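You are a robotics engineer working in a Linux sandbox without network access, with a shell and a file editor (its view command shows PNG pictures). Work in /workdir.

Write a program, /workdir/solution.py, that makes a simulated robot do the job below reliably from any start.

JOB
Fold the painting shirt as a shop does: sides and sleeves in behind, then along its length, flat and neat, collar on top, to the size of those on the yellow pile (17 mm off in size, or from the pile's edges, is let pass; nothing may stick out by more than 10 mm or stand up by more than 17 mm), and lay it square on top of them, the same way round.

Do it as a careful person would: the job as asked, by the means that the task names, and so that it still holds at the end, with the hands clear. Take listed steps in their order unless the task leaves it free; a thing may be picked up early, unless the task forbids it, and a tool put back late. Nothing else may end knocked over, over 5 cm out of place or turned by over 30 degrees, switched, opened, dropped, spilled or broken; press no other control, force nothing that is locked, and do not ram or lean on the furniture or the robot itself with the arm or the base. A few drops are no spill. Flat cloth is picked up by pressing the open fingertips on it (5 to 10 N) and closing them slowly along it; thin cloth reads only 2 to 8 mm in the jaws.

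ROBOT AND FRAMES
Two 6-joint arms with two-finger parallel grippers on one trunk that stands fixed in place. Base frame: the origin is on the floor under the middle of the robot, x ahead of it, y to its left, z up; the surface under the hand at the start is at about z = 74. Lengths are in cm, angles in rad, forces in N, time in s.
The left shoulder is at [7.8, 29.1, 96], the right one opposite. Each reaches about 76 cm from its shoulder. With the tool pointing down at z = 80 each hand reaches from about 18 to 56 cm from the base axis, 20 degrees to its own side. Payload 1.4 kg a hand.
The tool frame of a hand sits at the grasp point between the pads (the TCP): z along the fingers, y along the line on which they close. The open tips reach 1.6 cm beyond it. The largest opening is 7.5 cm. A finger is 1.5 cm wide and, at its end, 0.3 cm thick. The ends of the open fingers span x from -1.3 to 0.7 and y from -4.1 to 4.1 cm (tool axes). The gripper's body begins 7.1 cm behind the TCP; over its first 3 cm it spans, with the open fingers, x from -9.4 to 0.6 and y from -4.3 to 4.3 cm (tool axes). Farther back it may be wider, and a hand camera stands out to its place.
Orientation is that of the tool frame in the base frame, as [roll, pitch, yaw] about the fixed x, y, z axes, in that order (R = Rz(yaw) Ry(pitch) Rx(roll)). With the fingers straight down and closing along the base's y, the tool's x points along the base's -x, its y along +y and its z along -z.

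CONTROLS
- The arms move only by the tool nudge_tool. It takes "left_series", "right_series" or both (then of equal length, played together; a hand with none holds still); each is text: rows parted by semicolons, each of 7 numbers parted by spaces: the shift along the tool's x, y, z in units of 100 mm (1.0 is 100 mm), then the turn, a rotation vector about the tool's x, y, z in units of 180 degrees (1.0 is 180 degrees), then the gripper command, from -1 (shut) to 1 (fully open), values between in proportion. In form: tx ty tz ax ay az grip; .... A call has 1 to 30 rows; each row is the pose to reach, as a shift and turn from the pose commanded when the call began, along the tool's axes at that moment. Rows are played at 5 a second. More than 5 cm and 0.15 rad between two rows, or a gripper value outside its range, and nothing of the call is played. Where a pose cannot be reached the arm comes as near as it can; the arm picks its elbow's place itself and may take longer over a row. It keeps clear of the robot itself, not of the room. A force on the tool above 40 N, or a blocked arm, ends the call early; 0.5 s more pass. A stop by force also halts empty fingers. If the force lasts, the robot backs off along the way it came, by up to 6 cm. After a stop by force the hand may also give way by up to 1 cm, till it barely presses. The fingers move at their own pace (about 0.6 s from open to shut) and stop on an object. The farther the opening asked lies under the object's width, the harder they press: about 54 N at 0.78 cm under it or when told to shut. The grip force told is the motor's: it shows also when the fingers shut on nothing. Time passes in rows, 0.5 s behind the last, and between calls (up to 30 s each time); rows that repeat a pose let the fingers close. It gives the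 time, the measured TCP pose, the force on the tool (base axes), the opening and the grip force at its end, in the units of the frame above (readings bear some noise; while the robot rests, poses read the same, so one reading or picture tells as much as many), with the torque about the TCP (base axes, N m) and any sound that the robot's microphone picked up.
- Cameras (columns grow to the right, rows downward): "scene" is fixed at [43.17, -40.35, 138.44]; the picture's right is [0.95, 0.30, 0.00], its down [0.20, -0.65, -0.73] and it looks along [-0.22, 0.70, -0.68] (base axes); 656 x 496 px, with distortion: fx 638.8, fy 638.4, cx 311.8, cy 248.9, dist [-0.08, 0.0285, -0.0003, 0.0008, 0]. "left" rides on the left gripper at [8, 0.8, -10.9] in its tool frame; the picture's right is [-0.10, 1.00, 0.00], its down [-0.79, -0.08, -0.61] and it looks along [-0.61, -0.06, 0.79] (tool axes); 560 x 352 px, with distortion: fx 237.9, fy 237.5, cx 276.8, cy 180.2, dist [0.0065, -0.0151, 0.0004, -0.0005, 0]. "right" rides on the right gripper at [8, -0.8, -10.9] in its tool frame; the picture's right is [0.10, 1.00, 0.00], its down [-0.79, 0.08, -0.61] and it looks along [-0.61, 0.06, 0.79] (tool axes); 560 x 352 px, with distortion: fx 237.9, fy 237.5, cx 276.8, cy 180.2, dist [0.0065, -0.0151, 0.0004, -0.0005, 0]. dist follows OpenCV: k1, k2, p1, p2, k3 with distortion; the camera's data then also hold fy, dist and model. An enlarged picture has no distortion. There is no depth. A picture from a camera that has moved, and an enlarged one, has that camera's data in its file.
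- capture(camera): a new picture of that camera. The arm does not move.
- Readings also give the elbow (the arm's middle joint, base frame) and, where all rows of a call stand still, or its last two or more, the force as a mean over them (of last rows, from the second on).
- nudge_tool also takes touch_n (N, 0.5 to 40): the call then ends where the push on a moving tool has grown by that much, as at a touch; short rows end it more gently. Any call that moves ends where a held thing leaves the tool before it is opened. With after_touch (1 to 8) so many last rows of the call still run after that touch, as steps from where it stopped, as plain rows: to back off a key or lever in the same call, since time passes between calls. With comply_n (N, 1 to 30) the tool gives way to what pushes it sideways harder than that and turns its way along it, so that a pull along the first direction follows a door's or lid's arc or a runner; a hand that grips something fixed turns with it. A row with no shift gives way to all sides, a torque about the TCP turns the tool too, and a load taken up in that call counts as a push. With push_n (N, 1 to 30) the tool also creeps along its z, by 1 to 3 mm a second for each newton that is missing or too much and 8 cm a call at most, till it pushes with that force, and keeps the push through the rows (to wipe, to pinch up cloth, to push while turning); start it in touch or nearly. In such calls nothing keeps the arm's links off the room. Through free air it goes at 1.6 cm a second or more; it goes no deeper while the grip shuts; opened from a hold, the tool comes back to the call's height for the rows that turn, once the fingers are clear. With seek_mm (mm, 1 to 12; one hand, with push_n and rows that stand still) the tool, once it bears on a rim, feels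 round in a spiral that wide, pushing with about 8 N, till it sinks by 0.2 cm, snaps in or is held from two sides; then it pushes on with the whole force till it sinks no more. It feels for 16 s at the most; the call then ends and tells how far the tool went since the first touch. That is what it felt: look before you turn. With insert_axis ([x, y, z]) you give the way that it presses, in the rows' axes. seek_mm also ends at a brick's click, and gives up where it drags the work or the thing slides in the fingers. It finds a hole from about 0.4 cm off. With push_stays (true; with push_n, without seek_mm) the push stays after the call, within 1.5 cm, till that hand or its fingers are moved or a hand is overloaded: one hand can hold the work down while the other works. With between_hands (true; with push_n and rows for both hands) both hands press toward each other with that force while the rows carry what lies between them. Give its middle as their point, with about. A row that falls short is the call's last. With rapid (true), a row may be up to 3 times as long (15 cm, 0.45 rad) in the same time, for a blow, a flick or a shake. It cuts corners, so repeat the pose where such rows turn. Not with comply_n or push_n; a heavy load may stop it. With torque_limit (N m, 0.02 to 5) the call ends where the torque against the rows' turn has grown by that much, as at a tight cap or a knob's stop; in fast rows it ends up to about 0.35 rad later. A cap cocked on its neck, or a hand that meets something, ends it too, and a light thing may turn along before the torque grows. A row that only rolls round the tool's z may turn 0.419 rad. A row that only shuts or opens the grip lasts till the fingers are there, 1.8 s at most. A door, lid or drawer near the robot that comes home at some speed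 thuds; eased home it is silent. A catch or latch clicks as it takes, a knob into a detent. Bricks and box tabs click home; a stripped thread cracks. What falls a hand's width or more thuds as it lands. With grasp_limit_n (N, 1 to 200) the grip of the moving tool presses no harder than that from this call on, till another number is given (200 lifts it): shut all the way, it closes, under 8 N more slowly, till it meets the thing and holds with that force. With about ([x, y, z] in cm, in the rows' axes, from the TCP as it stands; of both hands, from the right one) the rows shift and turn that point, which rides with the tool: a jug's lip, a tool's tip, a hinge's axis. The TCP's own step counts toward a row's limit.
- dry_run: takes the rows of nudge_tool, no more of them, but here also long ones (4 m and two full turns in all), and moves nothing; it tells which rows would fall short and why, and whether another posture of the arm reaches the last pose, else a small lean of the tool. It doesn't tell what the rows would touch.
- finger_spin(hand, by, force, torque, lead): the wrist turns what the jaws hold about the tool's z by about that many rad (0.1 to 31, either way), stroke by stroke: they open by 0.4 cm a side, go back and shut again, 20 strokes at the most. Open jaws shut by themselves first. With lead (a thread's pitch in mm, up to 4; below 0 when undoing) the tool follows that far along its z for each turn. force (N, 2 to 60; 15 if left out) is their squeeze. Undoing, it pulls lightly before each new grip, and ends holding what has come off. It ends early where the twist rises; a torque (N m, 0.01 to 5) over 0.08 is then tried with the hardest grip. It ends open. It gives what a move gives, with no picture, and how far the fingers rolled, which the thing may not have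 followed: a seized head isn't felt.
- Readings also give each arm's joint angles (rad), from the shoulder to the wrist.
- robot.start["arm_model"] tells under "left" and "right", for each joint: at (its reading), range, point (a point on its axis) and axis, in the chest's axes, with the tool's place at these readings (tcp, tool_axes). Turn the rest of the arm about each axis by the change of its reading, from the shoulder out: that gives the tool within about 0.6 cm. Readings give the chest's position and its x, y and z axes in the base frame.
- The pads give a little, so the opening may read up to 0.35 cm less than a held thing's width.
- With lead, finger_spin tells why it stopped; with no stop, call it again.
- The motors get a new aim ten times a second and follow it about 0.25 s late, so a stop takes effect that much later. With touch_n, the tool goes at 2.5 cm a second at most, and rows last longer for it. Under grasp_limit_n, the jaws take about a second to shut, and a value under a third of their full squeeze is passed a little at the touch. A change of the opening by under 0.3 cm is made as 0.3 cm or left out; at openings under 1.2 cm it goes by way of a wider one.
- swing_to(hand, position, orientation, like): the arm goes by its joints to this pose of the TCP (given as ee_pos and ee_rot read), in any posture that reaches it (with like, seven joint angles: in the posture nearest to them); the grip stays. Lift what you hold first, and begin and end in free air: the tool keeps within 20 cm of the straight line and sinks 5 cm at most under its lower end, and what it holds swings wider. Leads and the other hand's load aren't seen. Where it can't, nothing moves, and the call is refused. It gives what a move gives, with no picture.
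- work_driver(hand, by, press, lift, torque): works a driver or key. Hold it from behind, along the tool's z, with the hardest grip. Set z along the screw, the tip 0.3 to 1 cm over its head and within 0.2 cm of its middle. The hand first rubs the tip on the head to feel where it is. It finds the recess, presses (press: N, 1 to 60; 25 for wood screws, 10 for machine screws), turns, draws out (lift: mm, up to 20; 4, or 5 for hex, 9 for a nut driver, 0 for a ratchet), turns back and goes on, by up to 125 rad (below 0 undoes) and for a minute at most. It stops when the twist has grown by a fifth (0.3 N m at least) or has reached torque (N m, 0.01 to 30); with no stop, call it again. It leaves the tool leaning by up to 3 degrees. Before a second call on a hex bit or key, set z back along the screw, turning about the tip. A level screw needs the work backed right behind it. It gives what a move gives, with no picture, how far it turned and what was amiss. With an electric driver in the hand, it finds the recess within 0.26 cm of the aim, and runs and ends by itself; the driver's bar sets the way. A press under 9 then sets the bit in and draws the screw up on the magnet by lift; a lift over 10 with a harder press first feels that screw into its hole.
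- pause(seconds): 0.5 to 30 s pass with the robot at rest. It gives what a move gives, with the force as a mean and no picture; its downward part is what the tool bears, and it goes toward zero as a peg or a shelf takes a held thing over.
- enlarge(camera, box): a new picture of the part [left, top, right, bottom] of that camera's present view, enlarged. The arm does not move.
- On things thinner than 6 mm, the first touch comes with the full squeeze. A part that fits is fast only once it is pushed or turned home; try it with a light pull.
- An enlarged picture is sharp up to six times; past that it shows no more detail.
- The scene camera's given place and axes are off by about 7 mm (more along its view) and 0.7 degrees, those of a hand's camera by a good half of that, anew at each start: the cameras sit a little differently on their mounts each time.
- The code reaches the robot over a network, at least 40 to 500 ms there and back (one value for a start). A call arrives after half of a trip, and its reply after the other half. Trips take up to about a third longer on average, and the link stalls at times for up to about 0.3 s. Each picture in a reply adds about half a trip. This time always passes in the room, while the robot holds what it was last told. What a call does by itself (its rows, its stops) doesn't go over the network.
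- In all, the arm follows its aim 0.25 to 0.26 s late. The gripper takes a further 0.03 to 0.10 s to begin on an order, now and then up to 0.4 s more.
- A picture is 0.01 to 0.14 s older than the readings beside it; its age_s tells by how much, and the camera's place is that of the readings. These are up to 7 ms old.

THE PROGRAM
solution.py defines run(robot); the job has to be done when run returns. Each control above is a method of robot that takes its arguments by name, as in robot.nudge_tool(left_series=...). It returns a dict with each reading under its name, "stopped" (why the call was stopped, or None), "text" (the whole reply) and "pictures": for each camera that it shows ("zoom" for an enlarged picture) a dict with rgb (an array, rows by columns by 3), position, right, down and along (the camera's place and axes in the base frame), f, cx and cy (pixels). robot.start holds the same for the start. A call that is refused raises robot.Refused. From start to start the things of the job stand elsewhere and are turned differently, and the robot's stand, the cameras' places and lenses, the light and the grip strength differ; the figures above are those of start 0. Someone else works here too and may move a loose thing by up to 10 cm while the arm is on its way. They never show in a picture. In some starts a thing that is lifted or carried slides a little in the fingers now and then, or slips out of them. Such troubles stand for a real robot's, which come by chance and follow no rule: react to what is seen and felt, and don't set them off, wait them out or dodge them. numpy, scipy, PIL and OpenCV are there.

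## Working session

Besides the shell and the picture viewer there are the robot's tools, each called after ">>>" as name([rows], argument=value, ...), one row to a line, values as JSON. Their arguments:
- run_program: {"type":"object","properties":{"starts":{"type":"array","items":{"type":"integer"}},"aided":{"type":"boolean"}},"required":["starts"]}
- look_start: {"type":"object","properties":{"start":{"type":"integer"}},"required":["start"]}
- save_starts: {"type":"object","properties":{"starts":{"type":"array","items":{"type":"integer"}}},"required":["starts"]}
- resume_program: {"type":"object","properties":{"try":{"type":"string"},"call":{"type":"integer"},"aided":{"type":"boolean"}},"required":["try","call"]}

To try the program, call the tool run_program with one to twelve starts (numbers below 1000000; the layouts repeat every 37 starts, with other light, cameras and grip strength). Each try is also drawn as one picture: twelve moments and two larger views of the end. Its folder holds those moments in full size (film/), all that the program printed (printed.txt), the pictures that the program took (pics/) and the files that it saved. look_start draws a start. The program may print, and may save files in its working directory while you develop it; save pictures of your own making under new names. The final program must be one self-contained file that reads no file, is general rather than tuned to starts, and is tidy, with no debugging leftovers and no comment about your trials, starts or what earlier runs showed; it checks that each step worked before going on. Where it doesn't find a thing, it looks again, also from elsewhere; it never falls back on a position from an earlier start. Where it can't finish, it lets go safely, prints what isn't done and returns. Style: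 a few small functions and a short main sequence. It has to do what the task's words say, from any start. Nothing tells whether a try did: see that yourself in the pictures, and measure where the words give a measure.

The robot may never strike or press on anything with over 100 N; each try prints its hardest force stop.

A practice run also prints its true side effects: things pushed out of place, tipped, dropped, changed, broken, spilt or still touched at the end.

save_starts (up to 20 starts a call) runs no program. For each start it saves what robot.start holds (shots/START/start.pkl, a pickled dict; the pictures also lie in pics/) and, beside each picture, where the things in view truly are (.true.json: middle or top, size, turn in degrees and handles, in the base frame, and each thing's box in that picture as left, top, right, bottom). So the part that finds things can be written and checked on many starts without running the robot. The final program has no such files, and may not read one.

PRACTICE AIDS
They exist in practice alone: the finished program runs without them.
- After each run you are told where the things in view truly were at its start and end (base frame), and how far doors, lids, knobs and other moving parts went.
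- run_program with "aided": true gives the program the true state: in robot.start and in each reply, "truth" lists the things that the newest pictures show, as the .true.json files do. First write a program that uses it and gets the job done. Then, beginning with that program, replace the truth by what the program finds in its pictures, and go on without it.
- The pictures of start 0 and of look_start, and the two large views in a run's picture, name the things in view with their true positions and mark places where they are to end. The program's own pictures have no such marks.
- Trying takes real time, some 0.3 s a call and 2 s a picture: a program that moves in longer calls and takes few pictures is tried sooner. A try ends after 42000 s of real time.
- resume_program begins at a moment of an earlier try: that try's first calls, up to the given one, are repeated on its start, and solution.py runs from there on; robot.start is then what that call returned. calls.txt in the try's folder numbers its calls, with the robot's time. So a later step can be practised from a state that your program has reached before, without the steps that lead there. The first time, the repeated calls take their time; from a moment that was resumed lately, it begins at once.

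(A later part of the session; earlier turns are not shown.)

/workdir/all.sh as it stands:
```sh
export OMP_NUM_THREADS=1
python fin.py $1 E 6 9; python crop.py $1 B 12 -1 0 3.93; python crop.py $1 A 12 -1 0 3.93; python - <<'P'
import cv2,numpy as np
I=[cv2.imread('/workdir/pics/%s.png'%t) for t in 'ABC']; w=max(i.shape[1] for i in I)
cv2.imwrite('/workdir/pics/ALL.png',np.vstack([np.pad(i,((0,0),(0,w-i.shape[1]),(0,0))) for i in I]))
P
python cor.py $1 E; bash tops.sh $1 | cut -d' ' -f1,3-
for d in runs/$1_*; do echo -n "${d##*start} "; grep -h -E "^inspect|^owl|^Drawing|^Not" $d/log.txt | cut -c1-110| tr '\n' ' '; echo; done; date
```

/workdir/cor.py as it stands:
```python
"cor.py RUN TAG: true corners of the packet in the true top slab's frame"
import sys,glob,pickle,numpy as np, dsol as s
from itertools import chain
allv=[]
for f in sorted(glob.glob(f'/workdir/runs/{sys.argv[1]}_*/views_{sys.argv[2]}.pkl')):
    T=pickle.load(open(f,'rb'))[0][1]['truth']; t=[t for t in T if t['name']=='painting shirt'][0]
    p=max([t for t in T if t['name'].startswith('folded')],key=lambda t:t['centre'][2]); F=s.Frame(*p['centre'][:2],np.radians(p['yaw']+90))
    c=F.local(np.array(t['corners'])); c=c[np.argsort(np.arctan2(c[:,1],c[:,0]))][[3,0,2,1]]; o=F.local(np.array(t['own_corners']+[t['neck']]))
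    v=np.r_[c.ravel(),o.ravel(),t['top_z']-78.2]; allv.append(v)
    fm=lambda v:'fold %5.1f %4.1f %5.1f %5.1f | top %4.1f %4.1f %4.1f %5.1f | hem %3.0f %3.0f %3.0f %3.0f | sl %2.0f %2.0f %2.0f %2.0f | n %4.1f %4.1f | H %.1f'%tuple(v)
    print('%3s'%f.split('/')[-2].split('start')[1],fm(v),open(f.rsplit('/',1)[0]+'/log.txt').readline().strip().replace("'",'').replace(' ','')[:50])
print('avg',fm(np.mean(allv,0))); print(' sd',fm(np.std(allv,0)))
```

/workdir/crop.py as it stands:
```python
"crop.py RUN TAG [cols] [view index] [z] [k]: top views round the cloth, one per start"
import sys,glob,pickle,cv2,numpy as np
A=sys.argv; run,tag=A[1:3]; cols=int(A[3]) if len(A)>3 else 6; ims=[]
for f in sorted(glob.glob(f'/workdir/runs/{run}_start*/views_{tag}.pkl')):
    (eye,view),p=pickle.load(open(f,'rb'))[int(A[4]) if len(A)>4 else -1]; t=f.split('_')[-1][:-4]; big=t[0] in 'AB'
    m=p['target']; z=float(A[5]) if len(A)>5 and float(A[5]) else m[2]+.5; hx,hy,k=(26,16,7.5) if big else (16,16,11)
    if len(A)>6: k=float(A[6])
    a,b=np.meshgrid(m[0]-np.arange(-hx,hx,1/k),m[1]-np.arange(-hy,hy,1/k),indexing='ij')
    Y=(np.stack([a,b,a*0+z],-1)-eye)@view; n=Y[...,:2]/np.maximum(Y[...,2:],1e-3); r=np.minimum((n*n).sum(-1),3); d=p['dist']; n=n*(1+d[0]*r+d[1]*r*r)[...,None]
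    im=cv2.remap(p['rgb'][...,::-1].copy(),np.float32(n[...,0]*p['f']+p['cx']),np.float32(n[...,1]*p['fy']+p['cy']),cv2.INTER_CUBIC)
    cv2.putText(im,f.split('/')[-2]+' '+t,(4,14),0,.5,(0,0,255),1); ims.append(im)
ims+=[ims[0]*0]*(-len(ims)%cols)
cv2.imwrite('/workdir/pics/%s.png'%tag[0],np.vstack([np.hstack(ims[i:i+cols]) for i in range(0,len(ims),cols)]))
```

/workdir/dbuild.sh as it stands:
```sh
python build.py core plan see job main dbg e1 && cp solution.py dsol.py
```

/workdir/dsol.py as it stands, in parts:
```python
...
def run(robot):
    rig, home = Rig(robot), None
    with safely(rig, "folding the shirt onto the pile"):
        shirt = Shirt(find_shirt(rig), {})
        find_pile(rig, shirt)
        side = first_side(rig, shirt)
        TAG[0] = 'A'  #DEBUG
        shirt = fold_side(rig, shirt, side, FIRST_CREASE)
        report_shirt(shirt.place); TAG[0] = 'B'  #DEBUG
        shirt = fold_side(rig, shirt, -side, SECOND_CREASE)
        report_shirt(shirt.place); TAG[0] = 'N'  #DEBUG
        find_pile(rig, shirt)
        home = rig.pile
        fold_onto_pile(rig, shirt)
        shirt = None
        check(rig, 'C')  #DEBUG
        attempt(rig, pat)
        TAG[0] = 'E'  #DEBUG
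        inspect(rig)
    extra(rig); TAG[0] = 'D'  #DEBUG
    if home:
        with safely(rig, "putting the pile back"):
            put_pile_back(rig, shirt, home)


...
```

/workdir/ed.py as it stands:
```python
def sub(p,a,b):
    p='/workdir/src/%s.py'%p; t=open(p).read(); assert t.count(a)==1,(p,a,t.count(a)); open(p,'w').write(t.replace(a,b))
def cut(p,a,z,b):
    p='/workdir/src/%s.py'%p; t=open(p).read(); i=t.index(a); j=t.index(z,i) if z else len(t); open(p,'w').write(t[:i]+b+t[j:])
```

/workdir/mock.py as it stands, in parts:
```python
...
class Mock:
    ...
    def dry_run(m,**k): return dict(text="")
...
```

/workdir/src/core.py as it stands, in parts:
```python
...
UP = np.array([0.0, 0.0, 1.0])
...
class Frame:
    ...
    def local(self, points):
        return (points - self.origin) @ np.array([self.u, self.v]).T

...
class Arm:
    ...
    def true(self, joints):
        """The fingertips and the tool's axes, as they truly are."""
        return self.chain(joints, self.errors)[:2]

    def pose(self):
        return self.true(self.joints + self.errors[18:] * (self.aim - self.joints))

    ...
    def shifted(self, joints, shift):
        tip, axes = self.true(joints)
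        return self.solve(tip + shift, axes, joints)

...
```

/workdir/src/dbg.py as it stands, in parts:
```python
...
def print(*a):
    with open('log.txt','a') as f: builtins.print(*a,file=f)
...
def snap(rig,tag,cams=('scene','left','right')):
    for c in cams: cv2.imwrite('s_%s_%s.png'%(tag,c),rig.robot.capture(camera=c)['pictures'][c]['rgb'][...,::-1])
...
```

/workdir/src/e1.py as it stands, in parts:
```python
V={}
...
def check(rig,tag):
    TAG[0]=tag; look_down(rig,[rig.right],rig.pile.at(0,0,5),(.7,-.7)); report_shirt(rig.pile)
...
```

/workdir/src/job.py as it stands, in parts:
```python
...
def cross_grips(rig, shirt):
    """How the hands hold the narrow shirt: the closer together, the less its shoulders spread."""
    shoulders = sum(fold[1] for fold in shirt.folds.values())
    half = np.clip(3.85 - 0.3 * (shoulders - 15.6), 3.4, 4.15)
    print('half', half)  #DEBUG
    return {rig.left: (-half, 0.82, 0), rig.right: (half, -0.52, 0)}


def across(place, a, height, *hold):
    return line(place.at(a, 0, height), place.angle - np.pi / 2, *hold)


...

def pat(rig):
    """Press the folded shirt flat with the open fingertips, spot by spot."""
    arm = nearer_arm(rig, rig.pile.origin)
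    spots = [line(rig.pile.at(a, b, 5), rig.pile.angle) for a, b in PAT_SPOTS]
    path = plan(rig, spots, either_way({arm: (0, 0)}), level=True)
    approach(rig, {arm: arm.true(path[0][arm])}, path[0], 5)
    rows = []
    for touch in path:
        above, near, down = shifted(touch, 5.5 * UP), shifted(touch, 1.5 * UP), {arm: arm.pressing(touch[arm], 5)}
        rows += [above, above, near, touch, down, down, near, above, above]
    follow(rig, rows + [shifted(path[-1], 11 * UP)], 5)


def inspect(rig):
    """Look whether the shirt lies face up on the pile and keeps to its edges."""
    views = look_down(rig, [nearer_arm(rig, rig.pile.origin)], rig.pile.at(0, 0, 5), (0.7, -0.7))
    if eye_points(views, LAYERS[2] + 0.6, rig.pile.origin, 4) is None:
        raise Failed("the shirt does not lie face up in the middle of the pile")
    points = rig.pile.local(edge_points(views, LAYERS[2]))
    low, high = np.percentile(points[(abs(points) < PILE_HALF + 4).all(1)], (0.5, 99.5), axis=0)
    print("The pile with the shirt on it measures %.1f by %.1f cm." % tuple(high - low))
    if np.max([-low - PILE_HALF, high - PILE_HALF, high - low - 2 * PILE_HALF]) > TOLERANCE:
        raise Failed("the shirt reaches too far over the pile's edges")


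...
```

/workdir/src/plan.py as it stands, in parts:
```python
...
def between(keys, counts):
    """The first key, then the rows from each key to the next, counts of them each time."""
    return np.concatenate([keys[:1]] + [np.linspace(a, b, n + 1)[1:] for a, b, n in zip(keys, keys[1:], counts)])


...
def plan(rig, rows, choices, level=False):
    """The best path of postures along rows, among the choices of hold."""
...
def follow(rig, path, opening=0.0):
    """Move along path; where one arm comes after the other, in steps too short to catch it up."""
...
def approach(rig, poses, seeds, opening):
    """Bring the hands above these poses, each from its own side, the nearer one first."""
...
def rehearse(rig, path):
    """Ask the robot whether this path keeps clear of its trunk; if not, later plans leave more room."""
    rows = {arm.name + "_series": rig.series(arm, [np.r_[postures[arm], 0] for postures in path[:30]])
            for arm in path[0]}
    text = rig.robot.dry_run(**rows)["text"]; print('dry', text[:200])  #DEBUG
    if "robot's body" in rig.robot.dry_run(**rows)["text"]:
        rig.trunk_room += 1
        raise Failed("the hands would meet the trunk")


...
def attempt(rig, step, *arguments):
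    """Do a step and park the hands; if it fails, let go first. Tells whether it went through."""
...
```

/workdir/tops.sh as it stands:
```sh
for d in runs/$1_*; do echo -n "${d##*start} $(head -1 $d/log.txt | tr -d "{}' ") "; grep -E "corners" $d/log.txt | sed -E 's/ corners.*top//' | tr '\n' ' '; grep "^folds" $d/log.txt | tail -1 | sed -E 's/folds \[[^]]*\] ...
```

```bash
cd /workdir; bash all.sh 040; grep -h "^dry" runs/040_*/log.txt | sed 's/[0-9.]\+/#/g' | sort | uniq -c; grep -H -E "measures|^half" runs/040_*/log.txt | cut -c10- | sed 's/log.txt//; s/The pile with the shirt on it//'
```

```text
443 fold -11.3  7.3 -10.9  -7.7 | top  7.7  9.8  9.7  -8.8 | hem   8   5   8  -1 | sl  4  4  6 -3 | n  9.6 -0.9 | H 3.1 None
445 fold -11.0  8.2 -11.4  -7.8 | top  8.7  9.0  9.6  -8.2 | hem   8   3   7  -0 | sl  3  6  2 -5 | n  9.8 -0.2 | H 3.0 None
448 fold -10.8  7.6 -10.0  -7.4 | top  6.7 10.9  8.3  -8.3 | hem   9   5  10  -5 | sl  3  5  2 -6 | n  9.3  0.1 | H 3.3 None
451 fold -10.2  7.9  -9.6  -6.5 | top 10.5  7.3  8.4  -8.8 | hem   8  -2   8  -5 | sl  3  2  2 -4 | n  9.1 -0.6 | H 4.2 None
453 fold -10.3  9.1 -10.3  -9.0 | top  8.3 10.5 10.6  -9.4 | hem   8   3   7  -2 | sl  3  5  4  2 | n 10.6 -2.3 | H 3.5 None
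455 fold -11.1  7.8 -11.2  -6.7 | top 10.1  6.3  9.9  -9.8 | hem   8   4   7  -1 | sl  3  5  2 -2 | n 10.4 -1.7 | H 3.3 None
460 fold -10.4  7.6 -10.9  -8.3 | top  9.6  9.3 10.7  -8.6 | hem   8   2   8  -2 | sl  4  6  4 -5 | n 11.0 -0.5 | H 3.1 None
462 fold -12.2  6.9 -11.5  -8.3 | top  6.9  9.8  9.2  -7.8 | hem   8   2   8  -4 | sl  1  7  4 -4 | n  8.7  0.2 | H 2.8 None
464 fold -10.7  7.3 -10.7  -8.5 | top 10.6  7.6  9.1  -9.3 | hem   7   1   6  -1 | sl  2  2  2 -5 | n 10.5 -0.5 | H 3.3 None
468 fold -10.3  8.4 -11.8  -7.5 | top  9.4  9.1 10.3  -9.0 | hem   8  -0   7  -3 | sl  3  7  5 -5 | n 10.6 -0.9 | H 3.1 None
470 fold -10.7  6.9 -11.4  -8.2 | top  8.8  7.8 10.0 -10.9 | hem   6   1   7  -1 | sl  4  3  2  6 | n 10.5 -3.2 | H 3.7 None
474 fold -10.6  8.0 -11.4  -8.4 | top  9.2  8.5 10.3  -8.5 | hem   8  -0   6  -2 | sl  3  5  4 -6 | n 10.2 -1.4 | H 2.9 None
avg fold -10.8  7.8 -10.9  -7.9 | top  8.9  8.8  9.7  -8.9 | hem   8   2   7  -2 | sl  3  5  3 -3 | n 10.0 -1.0 | H 3.3
 sd fold   0.5  0.6   0.7   0.7 | top  1.2  1.3  0.8   0.8 | hem   1   2   1   2 | sl  1  2  1  3 | n  0.7  1.0 | H 0.4
443 A 76.2 B 76.6 C 81.9 E 81.3 [1, -1] [8.1 7.7 8.4 7.4]  left 0.59  right 0.62  
445 A 76.2 B 76.5 C 82.1 E 81.2 [1, -1] [8.5 7.2 7.2 8.3]  left 0.69  right 0.69  
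448 A 76.9 B 77.2 C 82.6 E 81.5 [-1, 1] [9.7 5.8 6.9 7.5]  left 0.77  right 0.86  
451 A 76.2 B 77.8 C 83.4 E 82.4 [-1, 1] [7.8 8.2 6.8 7. ]  left 0.59  right 0.70  
453 A 76.2 B 77.0 C 82.7 E 81.7 [1, -1] [ 9.4 10.6  8.7  7.1]  left 0.66  right 0.66  
455 A 76.3 B 76.6 C 82.5 E 81.5 [1, -1] [7.7 8.3 8.9 7.1]  left 0.87  right 0.70  
460 A 75.9 B 76.8 C 82.2 E 81.3 [1, -1] [9.8 7.1 6.5 7.7]  left 0.90  right 0.65  
462 A 77.2 B 76.6 C 81.9 E 81.0 [1, -1] [8.6 7.  9.1 7.6]  left 0.68  right 0.68  
464 A 76.3 B 76.5 C 82.1 E 81.5 [-1, 1] [9.1 8.9 6.8 7.4]  left 0.75  right 0.67  
468 A 76.1 B 76.4 C 82.0 E 81.3 [1, -1] [8.  7.5 8.7 7.6]  left 0.67  right 0.89  
470 A 76.3 B 76.8 C 82.7 E 81.9 [1, -1] [8.8 8.7 7.4 7.6]  left 0.75  right 0.78  
474 A 76.0 B 76.6 C 81.9 E 81.1 [1, -1] [8.9 7.8 8.  8.1]  left 0.88  right 0.80  
443 owl [-1.   0.1  1.5] owl [-1.7 -0.2  1.4] 
445 owl [-0.1  0.1  1.4] owl [0.  0.2 1.5] 
448 owl [-0.2  0.   1.4] owl [-1.7  0.3  1.6] 
451 owl [-0.4 -0.   1.5] owl [0.6 1.3 1.8] 
453 owl [ 0.  -0.2  1.4] owl [ 0.4 -1.4  1.8] 
455 owl [-0.  -0.1  1.5] owl [ 0.  -1.4  1.5] 
460 owl [-0.1 -0.1  1.4] owl [0.3 0.3 1.6] 
462 owl [ 0.5 -0.5  1.4] owl [-1.5 -0.1  1.3] 
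464 owl [-0.1 -0.2  1.4] owl [0.8 0.3 1.5] 
468 owl [-0.3 -0.5  1.4] owl [ 0.4 -0.6  1.5] 
470 owl [-0.1  0.1  1.4] owl [ 0.8 -1.7  1.6] 
474 owl [-0.1 -0.1  1.5] owl [ 0.8 -0.8  1.4] 
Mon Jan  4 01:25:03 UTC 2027
     36 dry every row is in reach
start443/:half 4.001426937994813
start443/:half 4.001426937994813
start443/:half 4.001426937994813
start443/:half 4.001426937994813
start443/:half 4.001426937994813
start443/:half 4.001426937994813
start443/:half 4.001426937994813
start443/:half 4.001426937994813
start443/:half 4.001426937994813
start443/:half 4.001426937994813
start443/:half 4.001426937994813
start443/:half 4.001426937994813
start443/:half 4.001426937994813
start443/:half 4.001426937994813
start443/:half 4.001426937994813
start443/:half 4.001426937994813
start443/:half 4.001426937994813
start443/:half 4.001426937994813
start443/:half 4.001426937994813
start443/:half 4.001426937994813
start443/:half 4.001426937994813
start443/:half 4.001426937994813
start443/:half 4.001426937994813
start443/:half 4.001426937994813
start443/:half 4.001426937994813
start443/:half 4.001426937994813
start443/:half 4.001426937994813
start443/:half 4.001426937994813
start443/:half 4.001426937994813
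start443/:half 4.001426937994813
start443/:half 4.001426937994813
start443/:half 4.001426937994813
start443/:half 4.001426937994813
start443/:half 4.001426937994813
start443/:half 4.001426937994813
start443/:half 4.001426937994813
start443/:half 4.001426937994813
start443/:half 4.001426937994813
start443/:half 4.001426937994813
start443/:half 4.001426937994813
start443/:half 4.001426937994813
start443/:half 4.001426937994813
start443/:half 4.001426937994813
start443/:half 4.001426937994813
start443/:half 4.001426937994813
start443/:half 4.001426937994813
start443/:half 4.001426937994813
start443/:half 4.001426937994813
start443/:half 4.001426937994813
start443/:half 4.001426937994813
start443/:half 4.001426937994813
start443/:half 4.001426937994813
start443/:half 4.001426937994813
start443/:half 4.001426937994813
start443/:half 4.001426937994813
start443/:half 4.001426937994813
start443/:half 4.001426937994813
start443/:half 4.001426937994813
start443/:half 4.001426937994813
start443/:half 4.001426937994813
start443/:half 4.001426937994813
start443/:half 4.001426937994813
start443/:half 4.001426937994813
start443/:half 4.001426937994813
start443/:half 4.001426937994813
start443/:half 4.001426937994813
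start443/:half 4.001426937994813
start443/:half 4.001426937994813
start443/:half 4.001426937994813
start443/:half 4.001426937994813
start443/:half 4.001426937994813
start443/:half 4.001426937994813
start443/:half 4.001426937994813
start443/:half 4.001426937994813
start443/:half 4.001426937994813
start443/:half 4.001426937994813
start443/:half 4.001426937994813
start443/:half 4.001426937994813
start443/:half 4.001426937994813
start443/:half 4.001426937994813
start443/:half 4.001426937994813
start443/:half 4.001426937994813
start443/: measures 22.1 by 20.1 cm.
start445/:half 3.86702801774469
start445/:half 3.86702801774469
start445/:half 3.86702801774469
start445/:half 3.86702801774469
start445/:half 3.86702801774469
start445/:half 3.86702801774469
start445/:half 3.86702801774469
start445/:half 3.86702801774469
start445/:half 3.86702801774469
start445/:half 3.86702801774469
start445/:half 3.86702801774469
start445/:half 3.86702801774469
start445/:half 3.86702801774469
start445/:half 3.86702801774469
start445/:half 3.86702801774469
start445/:half 3.86702801774469
start445/:half 3.86702801774469
start445/:half 3.86702801774469
start445/:half 3.86702801774469
start445/:half 3.86702801774469
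start445/:half 3.86702801774469
start445/:half 3.86702801774469
start445/:half 3.86702801774469
start445/:half 3.86702801774469
start445/:half 3.86702801774469
start445/:half 3.86702801774469
start445/:half 3.86702801774469
start445/:half 3.86702801774469
start445/:half 3.86702801774469
start445/:half 3.86702801774469
start445/:half 3.86702801774469
start445/:half 3.86702801774469
start445/:half 3.86702801774469
start445/:half 3.86702801774469
start445/:half 3.86702801774469
start445/:half 3.86702801774469
start445/:half 3.86702801774469
start445/:half 3.86702801774469
start445/:half 3.86702801774469
start445/:half 3.86702801774469
start445/:half 3.86702801774469
start445/:half 3.86702801774469
start445/:half 3.86702801774469
start445/:half 3.86702801774469
start445/:half 3.86702801774469
start445/:half 3.86702801774469
start445/:half 3.86702801774469
start445/:half 3.86702801774469
start445/:half 3.86702801774469
start445/:half 3.86702801774469
start445/:half 3.86702801774469
start445/:half 3.86702801774469
start445/:half 3.86702801774469
start445/:half 3.86702801774469
start445/:half 3.86702801774469
start445/:half 3.86702801774469
start445/:half 3.86702801774469
start445/:half 3.86702801774469
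start445/:half 3.86702801774469
start445/:half 3.86702801774469
start445/:half 3.86702801774469
start445/:half 3.86702801774469
start445/:half 3.86702801774469
start445/:half 3.86702801774469
start445/:half 3.86702801774469
start445/:half 3.86702801774469
start445/:half 3.86702801774469
start445/:half 3.86702801774469
start445/:half 3.86702801774469
start445/:half 3.86702801774469
start445/:half 3.86702801774469
start445/:half 3.86702801774469
start445/:half 3.86702801774469
start445/:half 3.86702801774469
start445/:half 3.86702801774469
start445/:half 3.86702801774469
start445/:half 3.86702801774469
start445/:half 3.86702801774469
start445/:half 3.86702801774469
start445/:half 3.86702801774469
start445/:half 3.86702801774469
start445/:half 3.86702801774469
start445/:half 3.86702801774469
start445/:half 3.86702801774469
start445/:half 3.86702801774469
start445/:half 3.86702801774469
start445/: measures 22.4 by 18.1 cm.
start448/:half 4.15
start448/:half 4.15
start448/:half 4.15
start448/:half 4.15
start448/:half 4.15
start448/:half 4.15
start448/:half 4.15
start448/:half 4.15
start448/:half 4.15
start448/:half 4.15
start448/:half 4.15
start448/:half 4.15
start448/:half 4.15
start448/:half 4.15
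start448/:half 4.15
start448/:half 4.15
start448/: measures 22.8 by 19.9 cm.
start451/:half 3.963738238286365
start451/:half 3.963738238286365
start451/:half 3.963738238286365
start451/:half 3.963738238286365
start451/:half 3.963738238286365
start451/:half 3.963738238286365
start451/: measures 22.1 by 18.4 cm.
start453/:half 3.4
start453/:half 3.4
start453/:half 3.4
start453/:half 3.4
start453/:half 3.4
start453/:half 3.4
start453/:half 3.4
start453/:half 3.4
start453/:half 3.4
start453/:half 3.4
start453/:half 3.4
start453/:half 3.4
start453/:half 3.4
start453/:half 3.4
start453/:half 3.4
start453/:half 3.4
start453/:half 3.4
start453/:half 3.4
start453/:half 3.4
start453/:half 3.4
start453/:half 3.4
start453/:half 3.4
start453/:half 3.4
start453/:half 3.4
start453/:half 3.4
start453/:half 3.4
start453/:half 3.4
start453/:half 3.4
start453/:half 3.4
start453/:half 3.4
start453/:half 3.4
start453/:half 3.4
start453/:half 3.4
start453/:half 3.4
start453/:half 3.4
start453/:half 3.4
start453/:half 3.4
start453/:half 3.4
start453/:half 3.4
start453/:half 3.4
start453/:half 3.4
start453/:half 3.4
start453/:half 3.4
start453/:half 3.4
start453/:half 3.4
start453/:half 3.4
start453/:half 3.4
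start453/:half 3.4
start453/:half 3.4
start453/:half 3.4
start453/:half 3.4
start453/:half 3.4
start453/:half 3.4
start453/:half 3.4
start453/:half 3.4
start453/:half 3.4
start453/:half 3.4
start453/:half 3.4
start453/:half 3.4
start453/:half 3.4
start453/:half 3.4
start453/:half 3.4
start453/:half 3.4
start453/:half 3.4
start453/:half 3.4
start453/:half 3.4
start453/:half 3.4
start453/:half 3.4
start453/:half 3.4
start453/:half 3.4
start453/:half 3.4
start453/:half 3.4
start453/:half 3.4
start453/:half 3.4
start453/:half 3.4
start453/:half 3.4
start453/:half 3.4
start453/:half 3.4
start453/:half 3.4
start453/:half 3.4
start453/:half 3.4
start453/:half 3.4
start453/:half 3.4
start453/:half 3.4
start453/:half 3.4
start453/:half 3.4
start453/:half 3.4
start453/:half 3.4
start453/:half 3.4
start453/:half 3.4
start453/:half 3.4
start453/:half 3.4
start453/:half 3.4
start453/:half 3.4
start453/:half 3.4
start453/:half 3.4
start453/:half 3.4
start453/:half 3.4
start453/:half 3.4
start453/:half 3.4
start453/:half 3.4
start453/:half 3.4
start453/:half 3.4
start453/:half 3.4
start453/:half 3.4
start453/:half 3.4
start453/:half 3.4
start453/:half 3.4
start453/:half 3.4
start453/:half 3.4
start453/:half 3.4
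start453/:half 3.4
start453/: measures 22.9 by 20.3 cm.
start455/:half 3.898704340240753
start455/:half 3.898704340240753
start455/:half 3.898704340240753
start455/:half 3.898704340240753
start455/:half 3.898704340240753
start455/:half 3.898704340240753
start455/:half 3.898704340240753
start455/:half 3.898704340240753
start455/:half 3.898704340240753
start455/:half 3.898704340240753
start455/:half 3.898704340240753
start455/:half 3.898704340240753
start455/:half 3.898704340240753
start455/:half 3.898704340240753
start455/:half 3.898704340240753
start455/:half 3.898704340240753
start455/:half 3.898704340240753
start455/:half 3.898704340240753
start455/:half 3.898704340240753
start455/:half 3.898704340240753
start455/:half 3.898704340240753
start455/:half 3.898704340240753
start455/:half 3.898704340240753
start455/:half 3.898704340240753
start455/:half 3.898704340240753
start455/:half 3.898704340240753
start455/:half 3.898704340240753
start455/:half 3.898704340240753
start455/:half 3.898704340240753
start455/:half 3.898704340240753
start455/:half 3.898704340240753
start455/:half 3.898704340240753
start455/:half 3.898704340240753
start455/:half 3.898704340240753
start455/:half 3.898704340240753
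start455/:half 3.898704340240753
start455/:half 3.898704340240753
start455/:half 3.898704340240753
start455/:half 3.898704340240753
start455/:half 3.898704340240753
start455/:half 3.898704340240753
start455/:half 3.898704340240753
start455/:half 3.898704340240753
start455/:half 3.898704340240753
start455/:half 3.898704340240753
start455/:half 3.898704340240753
start455/:half 3.898704340240753
start455/:half 3.898704340240753
start455/:half 3.898704340240753
start455/:half 3.898704340240753
start455/:half 3.898704340240753
start455/:half 3.898704340240753
start455/:half 3.898704340240753
start455/:half 3.898704340240753
start455/:half 3.898704340240753
start455/:half 3.898704340240753
start455/:half 3.898704340240753
start455/:half 3.898704340240753
start455/:half 3.898704340240753
start455/:half 3.898704340240753
start455/: measures 22.6 by 18.8 cm.
start460/:half 4.102996078461375
start460/:half 4.102996078461375
start460/:half 4.102996078461375
start460/:half 4.102996078461375
start460/:half 4.102996078461375
start460/:half 4.102996078461375
start460/:half 4.102996078461375
start460/:half 4.102996078461375
start460/:half 4.102996078461375
start460/:half 4.102996078461375
start460/:half 4.102996078461375
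start460/:half 4.102996078461375
start460/:half 4.102996078461375
start460/:half 4.102996078461375
start460/:half 4.102996078461375
start460/:half 4.102996078461375
start460/:half 4.102996078461375
start460/:half 4.102996078461375
start460/:half 4.102996078461375
start460/:half 4.102996078461375
start460/:half 4.102996078461375
start460/:half 4.102996078461375
start460/:half 4.102996078461375
start460/:half 4.102996078461375
start460/:half 4.102996078461375
start460/:half 4.102996078461375
start460/:half 4.102996078461375
start460/:half 4.102996078461375
start460/:half 4.102996078461375
start460/:half 4.102996078461375
start460/:half 4.102996078461375
start460/:half 4.102996078461375
start460/:half 4.102996078461375
start460/:half 4.102996078461375
start460/:half 4.102996078461375
start460/:half 4.102996078461375
start460/:half 4.102996078461375
start460/:half 4.102996078461375
start460/:half 4.102996078461375
start460/:half 4.102996078461375
start460/:half 4.102996078461375
< truncated lines 450-643 >
... 3.6260615727212127
start464/:half 3.6260615727212127
start464/:half 3.6260615727212127
start464/:half 3.6260615727212127
start464/:half 3.6260615727212127
start464/:half 3.6260615727212127
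start464/:half 3.6260615727212127
start464/:half 3.6260615727212127
start464/:half 3.6260615727212127
start464/:half 3.6260615727212127
start464/:half 3.6260615727212127
start464/:half 3.6260615727212127
start464/:half 3.6260615727212127
start464/:half 3.6260615727212127
start464/:half 3.6260615727212127
start464/:half 3.6260615727212127
start464/:half 3.6260615727212127
start464/:half 3.6260615727212127
start464/:half 3.6260615727212127
start464/:half 3.6260615727212127
start464/:half 3.6260615727212127
start464/:half 3.6260615727212127
start464/:half 3.6260615727212127
start464/:half 3.6260615727212127
start464/:half 3.6260615727212127
start464/:half 3.6260615727212127
start464/:half 3.6260615727212127
start464/:half 3.6260615727212127
start464/:half 3.6260615727212127
start464/:half 3.6260615727212127
start464/:half 3.6260615727212127
start464/:half 3.6260615727212127
start464/:half 3.6260615727212127
start464/:half 3.6260615727212127
start464/:half 3.6260615727212127
start464/:half 3.6260615727212127
start464/:half 3.6260615727212127
start464/:half 3.6260615727212127
start464/:half 3.6260615727212127
start464/:half 3.6260615727212127
start464/:half 3.6260615727212127
start464/:half 3.6260615727212127
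start464/:half 3.6260615727212127
start464/:half 3.6260615727212127
start464/:half 3.6260615727212127
start464/:half 3.6260615727212127
start464/:half 3.6260615727212127
start464/:half 3.6260615727212127
start464/:half 3.6260615727212127
start464/:half 3.6260615727212127
start464/:half 3.6260615727212127
start464/:half 3.6260615727212127
start464/:half 3.6260615727212127
start464/:half 3.6260615727212127
start464/:half 3.6260615727212127
start464/:half 3.6260615727212127
start464/:half 3.6260615727212127
start464/:half 3.6260615727212127
start464/:half 3.6260615727212127
start464/:half 3.6260615727212127
start464/:half 3.6260615727212127
start464/:half 3.6260615727212127
start464/: measures 23.0 by 17.9 cm.
start468/:half 3.994580894067437
start468/:half 3.994580894067437
start468/:half 3.994580894067437
start468/:half 3.994580894067437
start468/:half 3.994580894067437
start468/:half 3.994580894067437
start468/:half 3.994580894067437
start468/:half 3.994580894067437
start468/:half 3.994580894067437
start468/:half 3.994580894067437
start468/:half 3.994580894067437
start468/:half 3.994580894067437
start468/:half 3.994580894067437
start468/:half 3.994580894067437
start468/:half 3.994580894067437
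start468/:half 3.994580894067437
start468/:half 3.994580894067437
start468/:half 3.994580894067437
start468/:half 3.994580894067437
start468/:half 3.994580894067437
start468/:half 3.994580894067437
start468/:half 3.994580894067437
start468/:half 3.994580894067437
start468/:half 3.994580894067437
start468/:half 3.994580894067437
start468/:half 3.994580894067437
start468/:half 3.994580894067437
start468/:half 3.994580894067437
start468/:half 3.994580894067437
start468/:half 3.994580894067437
start468/:half 3.994580894067437
start468/:half 3.994580894067437
start468/:half 3.994580894067437
start468/:half 3.994580894067437
start468/:half 3.994580894067437
start468/:half 3.994580894067437
start468/:half 3.994580894067437
start468/:half 3.994580894067437
start468/:half 3.994580894067437
start468/:half 3.994580894067437
start468/:half 3.994580894067437
start468/:half 3.994580894067437
start468/:half 3.994580894067437
start468/:half 3.994580894067437
start468/:half 3.994580894067437
start468/:half 3.994580894067437
start468/:half 3.994580894067437
start468/:half 3.994580894067437
start468/:half 3.994580894067437
start468/:half 3.994580894067437
start468/:half 3.994580894067437
start468/:half 3.994580894067437
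start468/:half 3.994580894067437
start468/:half 3.994580894067437
start468/:half 3.994580894067437
start468/:half 3.994580894067437
start468/:half 3.994580894067437
start468/:half 3.994580894067437
start468/:half 3.994580894067437
start468/:half 3.994580894067437
start468/:half 3.994580894067437
start468/:half 3.994580894067437
start468/:half 3.994580894067437
start468/:half 3.994580894067437
start468/:half 3.994580894067437
start468/:half 3.994580894067437
start468/:half 3.994580894067437
start468/:half 3.994580894067437
start468/:half 3.994580894067437
start468/:half 3.994580894067437
start468/:half 3.994580894067437
start468/:half 3.994580894067437
start468/:half 3.994580894067437
start468/:half 3.994580894067437
start468/:half 3.994580894067437
start468/:half 3.994580894067437
start468/:half 3.994580894067437
start468/:half 3.994580894067437
start468/:half 3.994580894067437
start468/:half 3.994580894067437
start468/:half 3.994580894067437
start468/:half 3.994580894067437
start468/:half 3.994580894067437
start468/:half 3.994580894067437
start468/:half 3.994580894067437
start468/:half 3.994580894067437
start468/:half 3.994580894067437
start468/:half 3.994580894067437
start468/:half 3.994580894067437
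start468/:half 3.994580894067437
start468/:half 3.994580894067437
start468/:half 3.994580894067437
start468/:half 3.994580894067437
start468/:half 3.994580894067437
start468/:half 3.994580894067437
start468/:half 3.994580894067437
start468/:half 3.994580894067437
start468/:half 3.994580894067437
start468/:half 3.994580894067437
start468/:half 3.994580894067437
start468/:half 3.994580894067437
start468/:half 3.994580894067437
start468/:half 3.994580894067437
start468/:half 3.994580894067437
start468/:half 3.994580894067437
start468/:half 3.994580894067437
start468/:half 3.994580894067437
start468/:half 3.994580894067437
start468/:half 3.994580894067437
start468/:half 3.994580894067437
start468/:half 3.994580894067437
start468/:half 3.994580894067437
start468/:half 3.994580894067437
start468/:half 3.994580894067437
start468/:half 3.994580894067437
start468/:half 3.994580894067437
start468/:half 3.994580894067437
start468/:half 3.994580894067437
start468/:half 3.994580894067437
start468/:half 3.994580894067437
start468/:half 3.994580894067437
start468/:half 3.994580894067437
start468/:half 3.994580894067437
start468/:half 3.994580894067437
start468/:half 3.994580894067437
start468/:half 3.994580894067437
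start468/:half 3.994580894067437
start468/:half 3.994580894067437
start468/:half 3.994580894067437
start468/:half 3.994580894067437
start468/:half 3.994580894067437
start468/:half 3.994580894067437
start468/: measures 23.7 by 18.7 cm.
start470/:half 3.641531789322532
start470/:half 3.641531789322532
start470/:half 3.641531789322532
start470/:half 3.641531789322532
start470/:half 3.641531789322532
start470/:half 3.641531789322532
start470/:half 3.641531789322532
start470/:half 3.641531789322532
start470/:half 3.641531789322532
start470/:half 3.641531789322532
start470/:half 3.641531789322532
start470/:half 3.641531789322532
start470/:half 3.641531789322532
start470/:half 3.641531789322532
start470/:half 3.641531789322532
start470/:half 3.641531789322532
start470/:half 3.641531789322532
start470/:half 3.641531789322532
start470/:half 3.641531789322532
start470/:half 3.641531789322532
start470/:half 3.641531789322532
start470/:half 3.641531789322532
start470/:half 3.641531789322532
start470/:half 3.641531789322532
start470/:half 3.641531789322532
start470/:half 3.641531789322532
start470/:half 3.641531789322532
start470/:half 3.641531789322532
start470/:half 3.641531789322532
start470/:half 3.641531789322532
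start470/:half 3.641531789322532
start470/:half 3.641531789322532
start470/:half 3.641531789322532
start470/:half 3.641531789322532
start470/:half 3.641531789322532
start470/:half 3.641531789322532
start470/:half 3.641531789322532
start470/:half 3.641531789322532
start470/:half 3.641531789322532
start470/:half 3.641531789322532
start470/:half 3.641531789322532
start470/:half 3.641531789322532
start470/:half 3.641531789322532
start470/:half 3.641531789322532
start470/:half 3.641531789322532
start470/:half 3.641531789322532
start470/:half 3.641531789322532
start470/:half 3.641531789322532
start470/:half 3.641531789322532
start470/:half 3.641531789322532
start470/:half 3.641531789322532
start470/:half 3.641531789322532
start470/:half 3.641531789322532
start470/:half 3.641531789322532
start470/:half 3.641531789322532
start470/:half 3.641531789322532
start470/:half 3.641531789322532
start470/:half 3.641531789322532
start470/:half 3.641531789322532
start470/:half 3.641531789322532
start470/:half 3.641531789322532
start470/:half 3.641531789322532
start470/:half 3.641531789322532
start470/:half 3.641531789322532
start470/:half 3.641531789322532
start470/:half 3.641531789322532
start470/:half 3.641531789322532
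start470/:half 3.641531789322532
start470/:half 3.641531789322532
start470/:half 3.641531789322532
start470/:half 3.641531789322532
start470/:half 3.641531789322532
start470/:half 3.641531789322532
start470/:half 3.641531789322532
start470/:half 3.641531789322532
start470/:half 3.641531789322532
start470/:half 3.641531789322532
start470/:half 3.641531789322532
start470/:half 3.641531789322532
start470/:half 3.641531789322532
start470/:half 3.641531789322532
start470/:half 3.641531789322532
start470/:half 3.641531789322532
start470/:half 3.641531789322532
start470/:half 3.641531789322532
start470/:half 3.641531789322532
start470/:half 3.641531789322532
start470/:half 3.641531789322532
start470/:half 3.641531789322532
start470/:half 3.641531789322532
start470/:half 3.641531789322532
start470/:half 3.641531789322532
start470/:half 3.641531789322532
start470/:half 3.641531789322532
start470/:half 3.641531789322532
start470/:half 3.641531789322532
start470/:half 3.641531789322532
start470/:half 3.641531789322532
start470/:half 3.641531789322532
start470/:half 3.641531789322532
start470/:half 3.641531789322532
start470/:half 3.641531789322532
start470/:half 3.641531789322532
start470/:half 3.641531789322532
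start470/:half 3.641531789322532
start470/:half 3.641531789322532
start470/:half 3.641531789322532
start470/:half 3.641531789322532
start470/:half 3.641531789322532
start470/:half 3.641531789322532
start470/:half 3.641531789322532
start470/:half 3.641531789322532
start470/: measures 22.9 by 19.7 cm.
start474/:half 3.7748306449909186
start474/:half 3.7748306449909186
start474/:half 3.7748306449909186
start474/:half 3.7748306449909186
start474/:half 3.7748306449909186
start474/:half 3.7748306449909186
start474/:half 3.7748306449909186
start474/:half 3.7748306449909186
start474/:half 3.7748306449909186
start474/:half 3.7748306449909186
start474/:half 3.7748306449909186
start474/:half 3.7748306449909186
start474/:half 3.7748306449909186
start474/:half 3.7748306449909186
start474/:half 3.7748306449909186
start474/:half 3.7748306449909186
start474/:half 3.7748306449909186
start474/:half 3.7748306449909186
start474/:half 3.7748306449909186
start474/:half 3.7748306449909186
start474/:half 3.7748306449909186
start474/:half 3.7748306449909186
start474/:half 3.7748306449909186
start474/:half 3.7748306449909186
start474/:half 3.7748306449909186
start474/:half 3.7748306449909186
start474/:half 3.7748306449909186
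start474/:half 3.7748306449909186
start474/:half 3.7748306449909186
start474/:half 3.7748306449909186
start474/:half 3.7748306449909186
start474/:half 3.7748306449909186
start474/:half 3.7748306449909186
start474/:half 3.7748306449909186
start474/:half 3.7748306449909186
start474/:half 3.7748306449909186
start474/:half 3.7748306449909186
start474/:half 3.7748306449909186
start474/:half 3.7748306449909186
start474/:half 3.7748306449909186
start474/:half 3.7748306449909186
start474/:half 3.7748306449909186
start474/:half 3.7748306449909186
start474/:half 3.7748306449909186
start474/:half 3.7748306449909186
start474/:half 3.7748306449909186
start474/:half 3.7748306449909186
start474/:half 3.7748306449909186
start474/:half 3.7748306449909186
start474/:half 3.7748306449909186
start474/:half 3.7748306449909186
start474/:half 3.7748306449909186
start474/:half 3.7748306449909186
start474/:half 3.7748306449909186
start474/:half 3.7748306449909186
start474/:half 3.7748306449909186
start474/:half 3.7748306449909186
start474/:half 3.7748306449909186
start474/:half 3.7748306449909186
start474/:half 3.7748306449909186
start474/:half 3.7748306449909186
start474/:half 3.7748306449909186
start474/:half 3.7748306449909186
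start474/:half 3.7748306449909186
start474/:half 3.7748306449909186
start474/:half 3.7748306449909186
start474/:half 3.7748306449909186
start474/:half 3.7748306449909186
start474/:half 3.7748306449909186
start474/:half 3.7748306449909186
start474/:half 3.7748306449909186
start474/:half 3.7748306449909186
start474/:half 3.7748306449909186
start474/:half 3.7748306449909186
start474/:half 3.7748306449909186
start474/:half 3.7748306449909186
start474/:half 3.7748306449909186
start474/:half 3.7748306449909186
start474/:half 3.7748306449909186
start474/:half 3.7748306449909186
start474/:half 3.7748306449909186
start474/:half 3.7748306449909186
start474/:half 3.7748306449909186
start474/:half 3.7748306449909186
start474/:half 3.7748306449909186
start474/:half 3.7748306449909186
start474/:half 3.7748306449909186
start474/:half 3.7748306449909186
start474/:half 3.7748306449909186
start474/:half 3.7748306449909186
start474/:half 3.7748306449909186
start474/:half 3.7748306449909186
start474/:half 3.7748306449909186
start474/:half 3.7748306449909186
start474/:half 3.7748306449909186
start474/:half 3.7748306449909186
start474/:half 3.7748306449909186
start474/:half 3.7748306449909186
start474/:half 3.7748306449909186
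start474/:half 3.7748306449909186
start474/:half 3.7748306449909186
start474/:half 3.7748306449909186
start474/:half 3.7748306449909186
start474/:half 3.7748306449909186
start474/:half 3.7748306449909186
start474/:half 3.7748306449909186
start474/:half 3.7748306449909186
start474/:half 3.7748306449909186
start474/:half 3.7748306449909186
start474/:half 3.7748306449909186
start474/:half 3.7748306449909186
start474/:half 3.7748306449909186
start474/:half 3.7748306449909186
start474/:half 3.7748306449909186
start474/:half 3.7748306449909186
start474/:half 3.7748306449909186
start474/:half 3.7748306449909186
start474/:half 3.7748306449909186
start474/:half 3.7748306449909186
start474/:half 3.7748306449909186
start474/:half 3.7748306449909186
start474/:half 3.7748306449909186
start474/:half 3.7748306449909186
start474/:half 3.7748306449909186
start474/:half 3.7748306449909186
start474/:half 3.7748306449909186
start474/:half 3.7748306449909186
start474/:half 3.7748306449909186
start474/:half 3.7748306449909186
start474/:half 3.7748306449909186
start474/:half 3.7748306449909186
start474/:half 3.7748306449909186
start474/:half 3.7748306449909186
start474/:half 3.7748306449909186
start474/:half 3.7748306449909186
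start474/:half 3.7748306449909186
start474/:half 3.7748306449909186
start474/:half 3.7748306449909186
start474/: measures 22.8 by 18.9 cm.
```

View /workdir/pics/ALL.png

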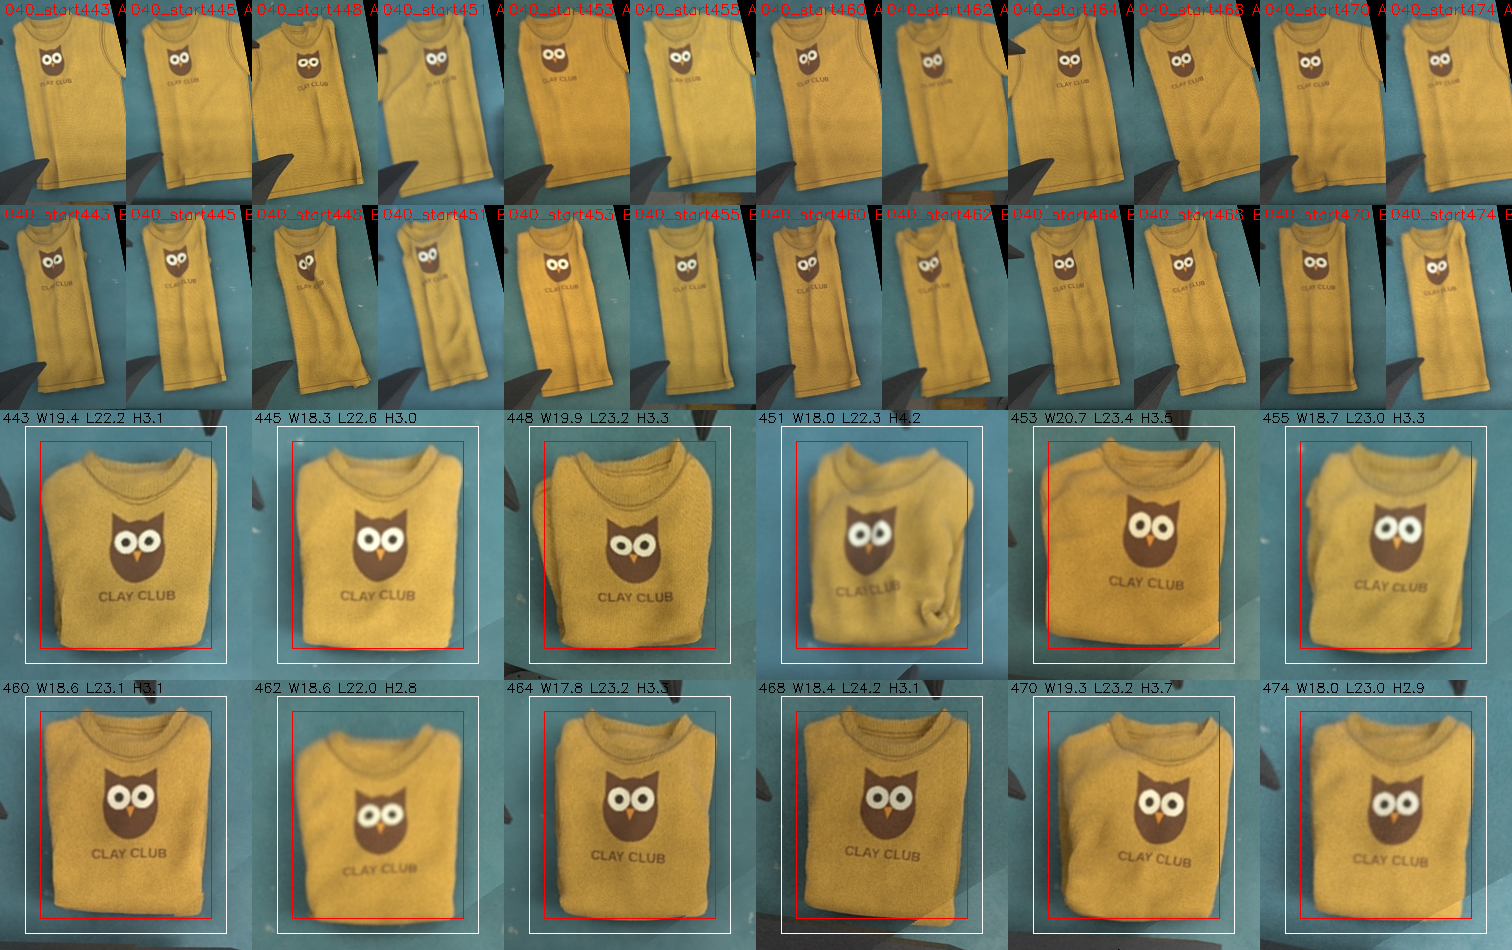

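```bash
cd /workdir; cat fin.py; python - <<'P'
from ed import *
sub('job',"    print('half', half)  #DEBUG\n","    half = half + V['cg']  #DEBUG\n")
sub('plan','''    text = rig.robot.dry_run(**rows)["text"]; print('dry', text[:200])  #DEBUG\n''',"")
sub('job','''def pat(rig):''','''def square_up(rig):
    """Bring the shoulders in to the pile's edges, with an open hand on each side."""
    keys = [across(rig.pile, 6, height, 0, gap) for gap, height in ((3.5, V['sz']), (0, V['sz']), (3.5, V['sz']), (3.5, 12))]
    grips = {rig.left: (-V['sq'], 0.15 + V['sl'], 0), rig.right: (V['sq'], 0.15 - V['sl'], 0)}
    path = plan(rig, between(keys, [5, 3, 2]), [grips], level=True)
    approach(rig, {arm: arm.true(joints) for arm, joints in path[0].items()}, path[0], 4.5)
    follow(rig, [shifted(path[0], 5 * UP), shifted(path[0], 2 * UP), path[0], path[1]], 4.5)
    sag = {arm: UP * (arm.true(arm.aim)[0] - arm.pose()[0]) for arm in rig.arms}
    path = [{arm: arm.shifted(postures[arm], sag[arm]) for arm in sag} for postures in path]
    follow(rig, path[2:6], 4.5)
    print('squeeze', [(rig.pile.local(a.pose()[0]).round(1).tolist(), a.pose()[0][2].round(1), sag[a][2].round(1)) for a in rig.arms]); snap(rig, 'sq', ('scene',))  #DEBUG
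    follow(rig, path[6:], 4.5)


def pat(rig):''')
sub('main',"        attempt(rig, pat)\n","        attempt(rig, square_up)\n        check(rig, 'S')  #DEBUG\n        attempt(rig, pat)\n")
sub('e1',"BASE={}\nVAR={}\n","""BASE=dict(cg=.2,sz=4.7,sq=9.2,sl=.3)
A_=dict(sq=9.0,sl=.3); B_=dict(sq=8.2,sl=.3); C_=dict(sq=8.6,sl=.05)
VAR={36:A_,4:B_,9:C_,26:A_,0:B_,2:C_,3:A_,5:B_,6:C_,8:A_,10:B_,24:C_}
def put_pile_back(*a): pass
""")
P
bash dbuild.sh; export OMP_NUM_THREADS=1; (python mock.py 36 4 9 > m0.txt 2>&1 & python mock.py 26 24 5 > m1.txt 2>&1; wait); cat m0.txt m1.txt | rev | cut -c1-130 | rev
```

```text
"fin.py RUN TAG [cols] [k]: rectified views of the shirt on the pile, with its sizes"
import sys,glob,pickle,cv2,numpy as np,re
import dsol as s
from scipy import ndimage as ndi
def rect(cam,p,F,z,k,h):
    eye,view=cam; a,b=np.meshgrid(-np.arange(-h,h,1/k),-np.arange(-h+1,h-1,1/k),indexing='ij')
    X=F.origin+a[...,None]*F.u+b[...,None]*F.v; X[...,2]=z
    Y=(X-eye)@view; n=Y[...,:2]/np.maximum(Y[...,2:],1e-3); r=np.minimum((n*n).sum(-1),3); d=p['dist']; n=n*(1+d[0]*r+d[1]*r*r)[...,None]
    return cv2.remap(p['rgb'][...,::-1].copy(),np.float32(n[...,0]*p['f']+p['cx']),np.float32(n[...,1]*p['fy']+p['cy']),cv2.INTER_CUBIC)
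if __name__=='__main__':
    A=sys.argv; ims=[]; cols=int(A[3]) if len(A)>3 else 6; k=float(A[4]) if len(A)>4 else 9; h=15
    for f in sorted(glob.glob(f'/workdir/runs/{A[1]}_*/views_{A[2]}.pkl')):
        V=pickle.load(open(f,'rb')); d=f.rsplit('/',1)[0]; F=s.Frame(*pickle.load(open(d+'/state_N.pkl','rb'))['pile'])
        R=[rect(c,p,F,79.3,k,h) for c,p in V]; im=R[0].copy(); hole=ndi.binary_dilation(im.sum(2)==0,iterations=4); im[hole]=R[-1][hole]
        cv2.rectangle(im,(int((h-1-9.45)*k),int((h-11.45)*k)),(int((h-1+9.45)*k),int((h+11.45)*k)),(0,0,255)); cv2.rectangle(im,(int((h-1-11.15)*k),int((h-13.15)*k)),(int((h-1+11.15)*k),int((h+13.15)*k)),(255,255,255))
        m=s.colours(dict(rgb=im[...,::-1]))[0]; m=ndi.binary_fill_holes(m); l=ndi.label(m)[0]; m=ndi.binary_erosion(l==l[int(h*k),int(h*k)])
        T=[t for t in V[0][1]['truth'] if t['name']=='painting shirt']; top=T[0]['top_z']-78.2 if T else 0
        cv2.putText(im,'%s W%.1f L%.1f H%.1f'%(d.split('start')[-1],m.any(0).sum()/k,m.any(1).sum()/k,top),(2,12),0,.45,(0,0,0),1); ims.append(im)
    ims+=[ims[0]*0]*(-len(ims)%cols)
    cv2.imwrite('/workdir/pics/C.png',np.vstack([np.hstack(ims[i:i+cols]) for i in range(0,len(ims),cols)]))bash: rev: command not found
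bash: rev: command not found
```

```bash
cd /workdir; cat m0.txt m1.txt | python -c "
import sys
for l in sys.stdin: print(l[:4],l[-130:].strip())"
```

```text
 
 36  6 1.7/2.1@2 g2 | 1.1/1.9@9 g4 | push to (41.7 -29.5 12) | 0.4/0.4@0 | 0.0/0.3@16 g7 | 0.6/0.6@0 g5 | 0.1/0.3@5 g8 | 0.0/0.0@14 |
 4 t [-0.43  0.52  2.08  0.48  0.61  1.7 ] | 1.4/2.1@6 g3 | 1.2/1.5@9 g4 | 0.4/0.4@14 g7 | 0.7/0.7@0 g5 | 0.0/0.4@5 g7 | 0.0/0.0@14 |
 9 1 9 1.4/1.6@6 g3 | 1.3/1.8@9 g2 | 0.0/0.6@12 g7 | 0.7/0.7@0 g5 | 0.5/0.8@5 g7 | 0.0/0.0@14 |
 26  26 1.3/1.5@6 g3 | 0.9/1.6@9 g5 | push to (30.6 -30.8 7) | 0.0/0.0@0 | 0.0/0.4@12 g7 | 0.6/0.6@0 g5 | 0.0/0.2@5 g8 | 0.0/0.3@7 |
 24  24 0.8/1.2@9 g5 | 0.8/1.4@9 g5 | push to (30.4 -32.4 7) | 0.0/0.0@0 | 0.0/0.4@12 g7 | 0.6/0.6@0 g5 | 0.3/0.8@5 g7 | 0.0/0.4@7 |
 5 1 5 1.5/1.9@6 g3 | 1.3/1.7@10 g2 | push to (44.3 -26.7 9) | 0.0/0.0@0 | 0.0/0.3@16 g7 | 0.6/0.6@0 g5 | 0.2/0.4@5 g8 | 0.0/0.0@14 |
```

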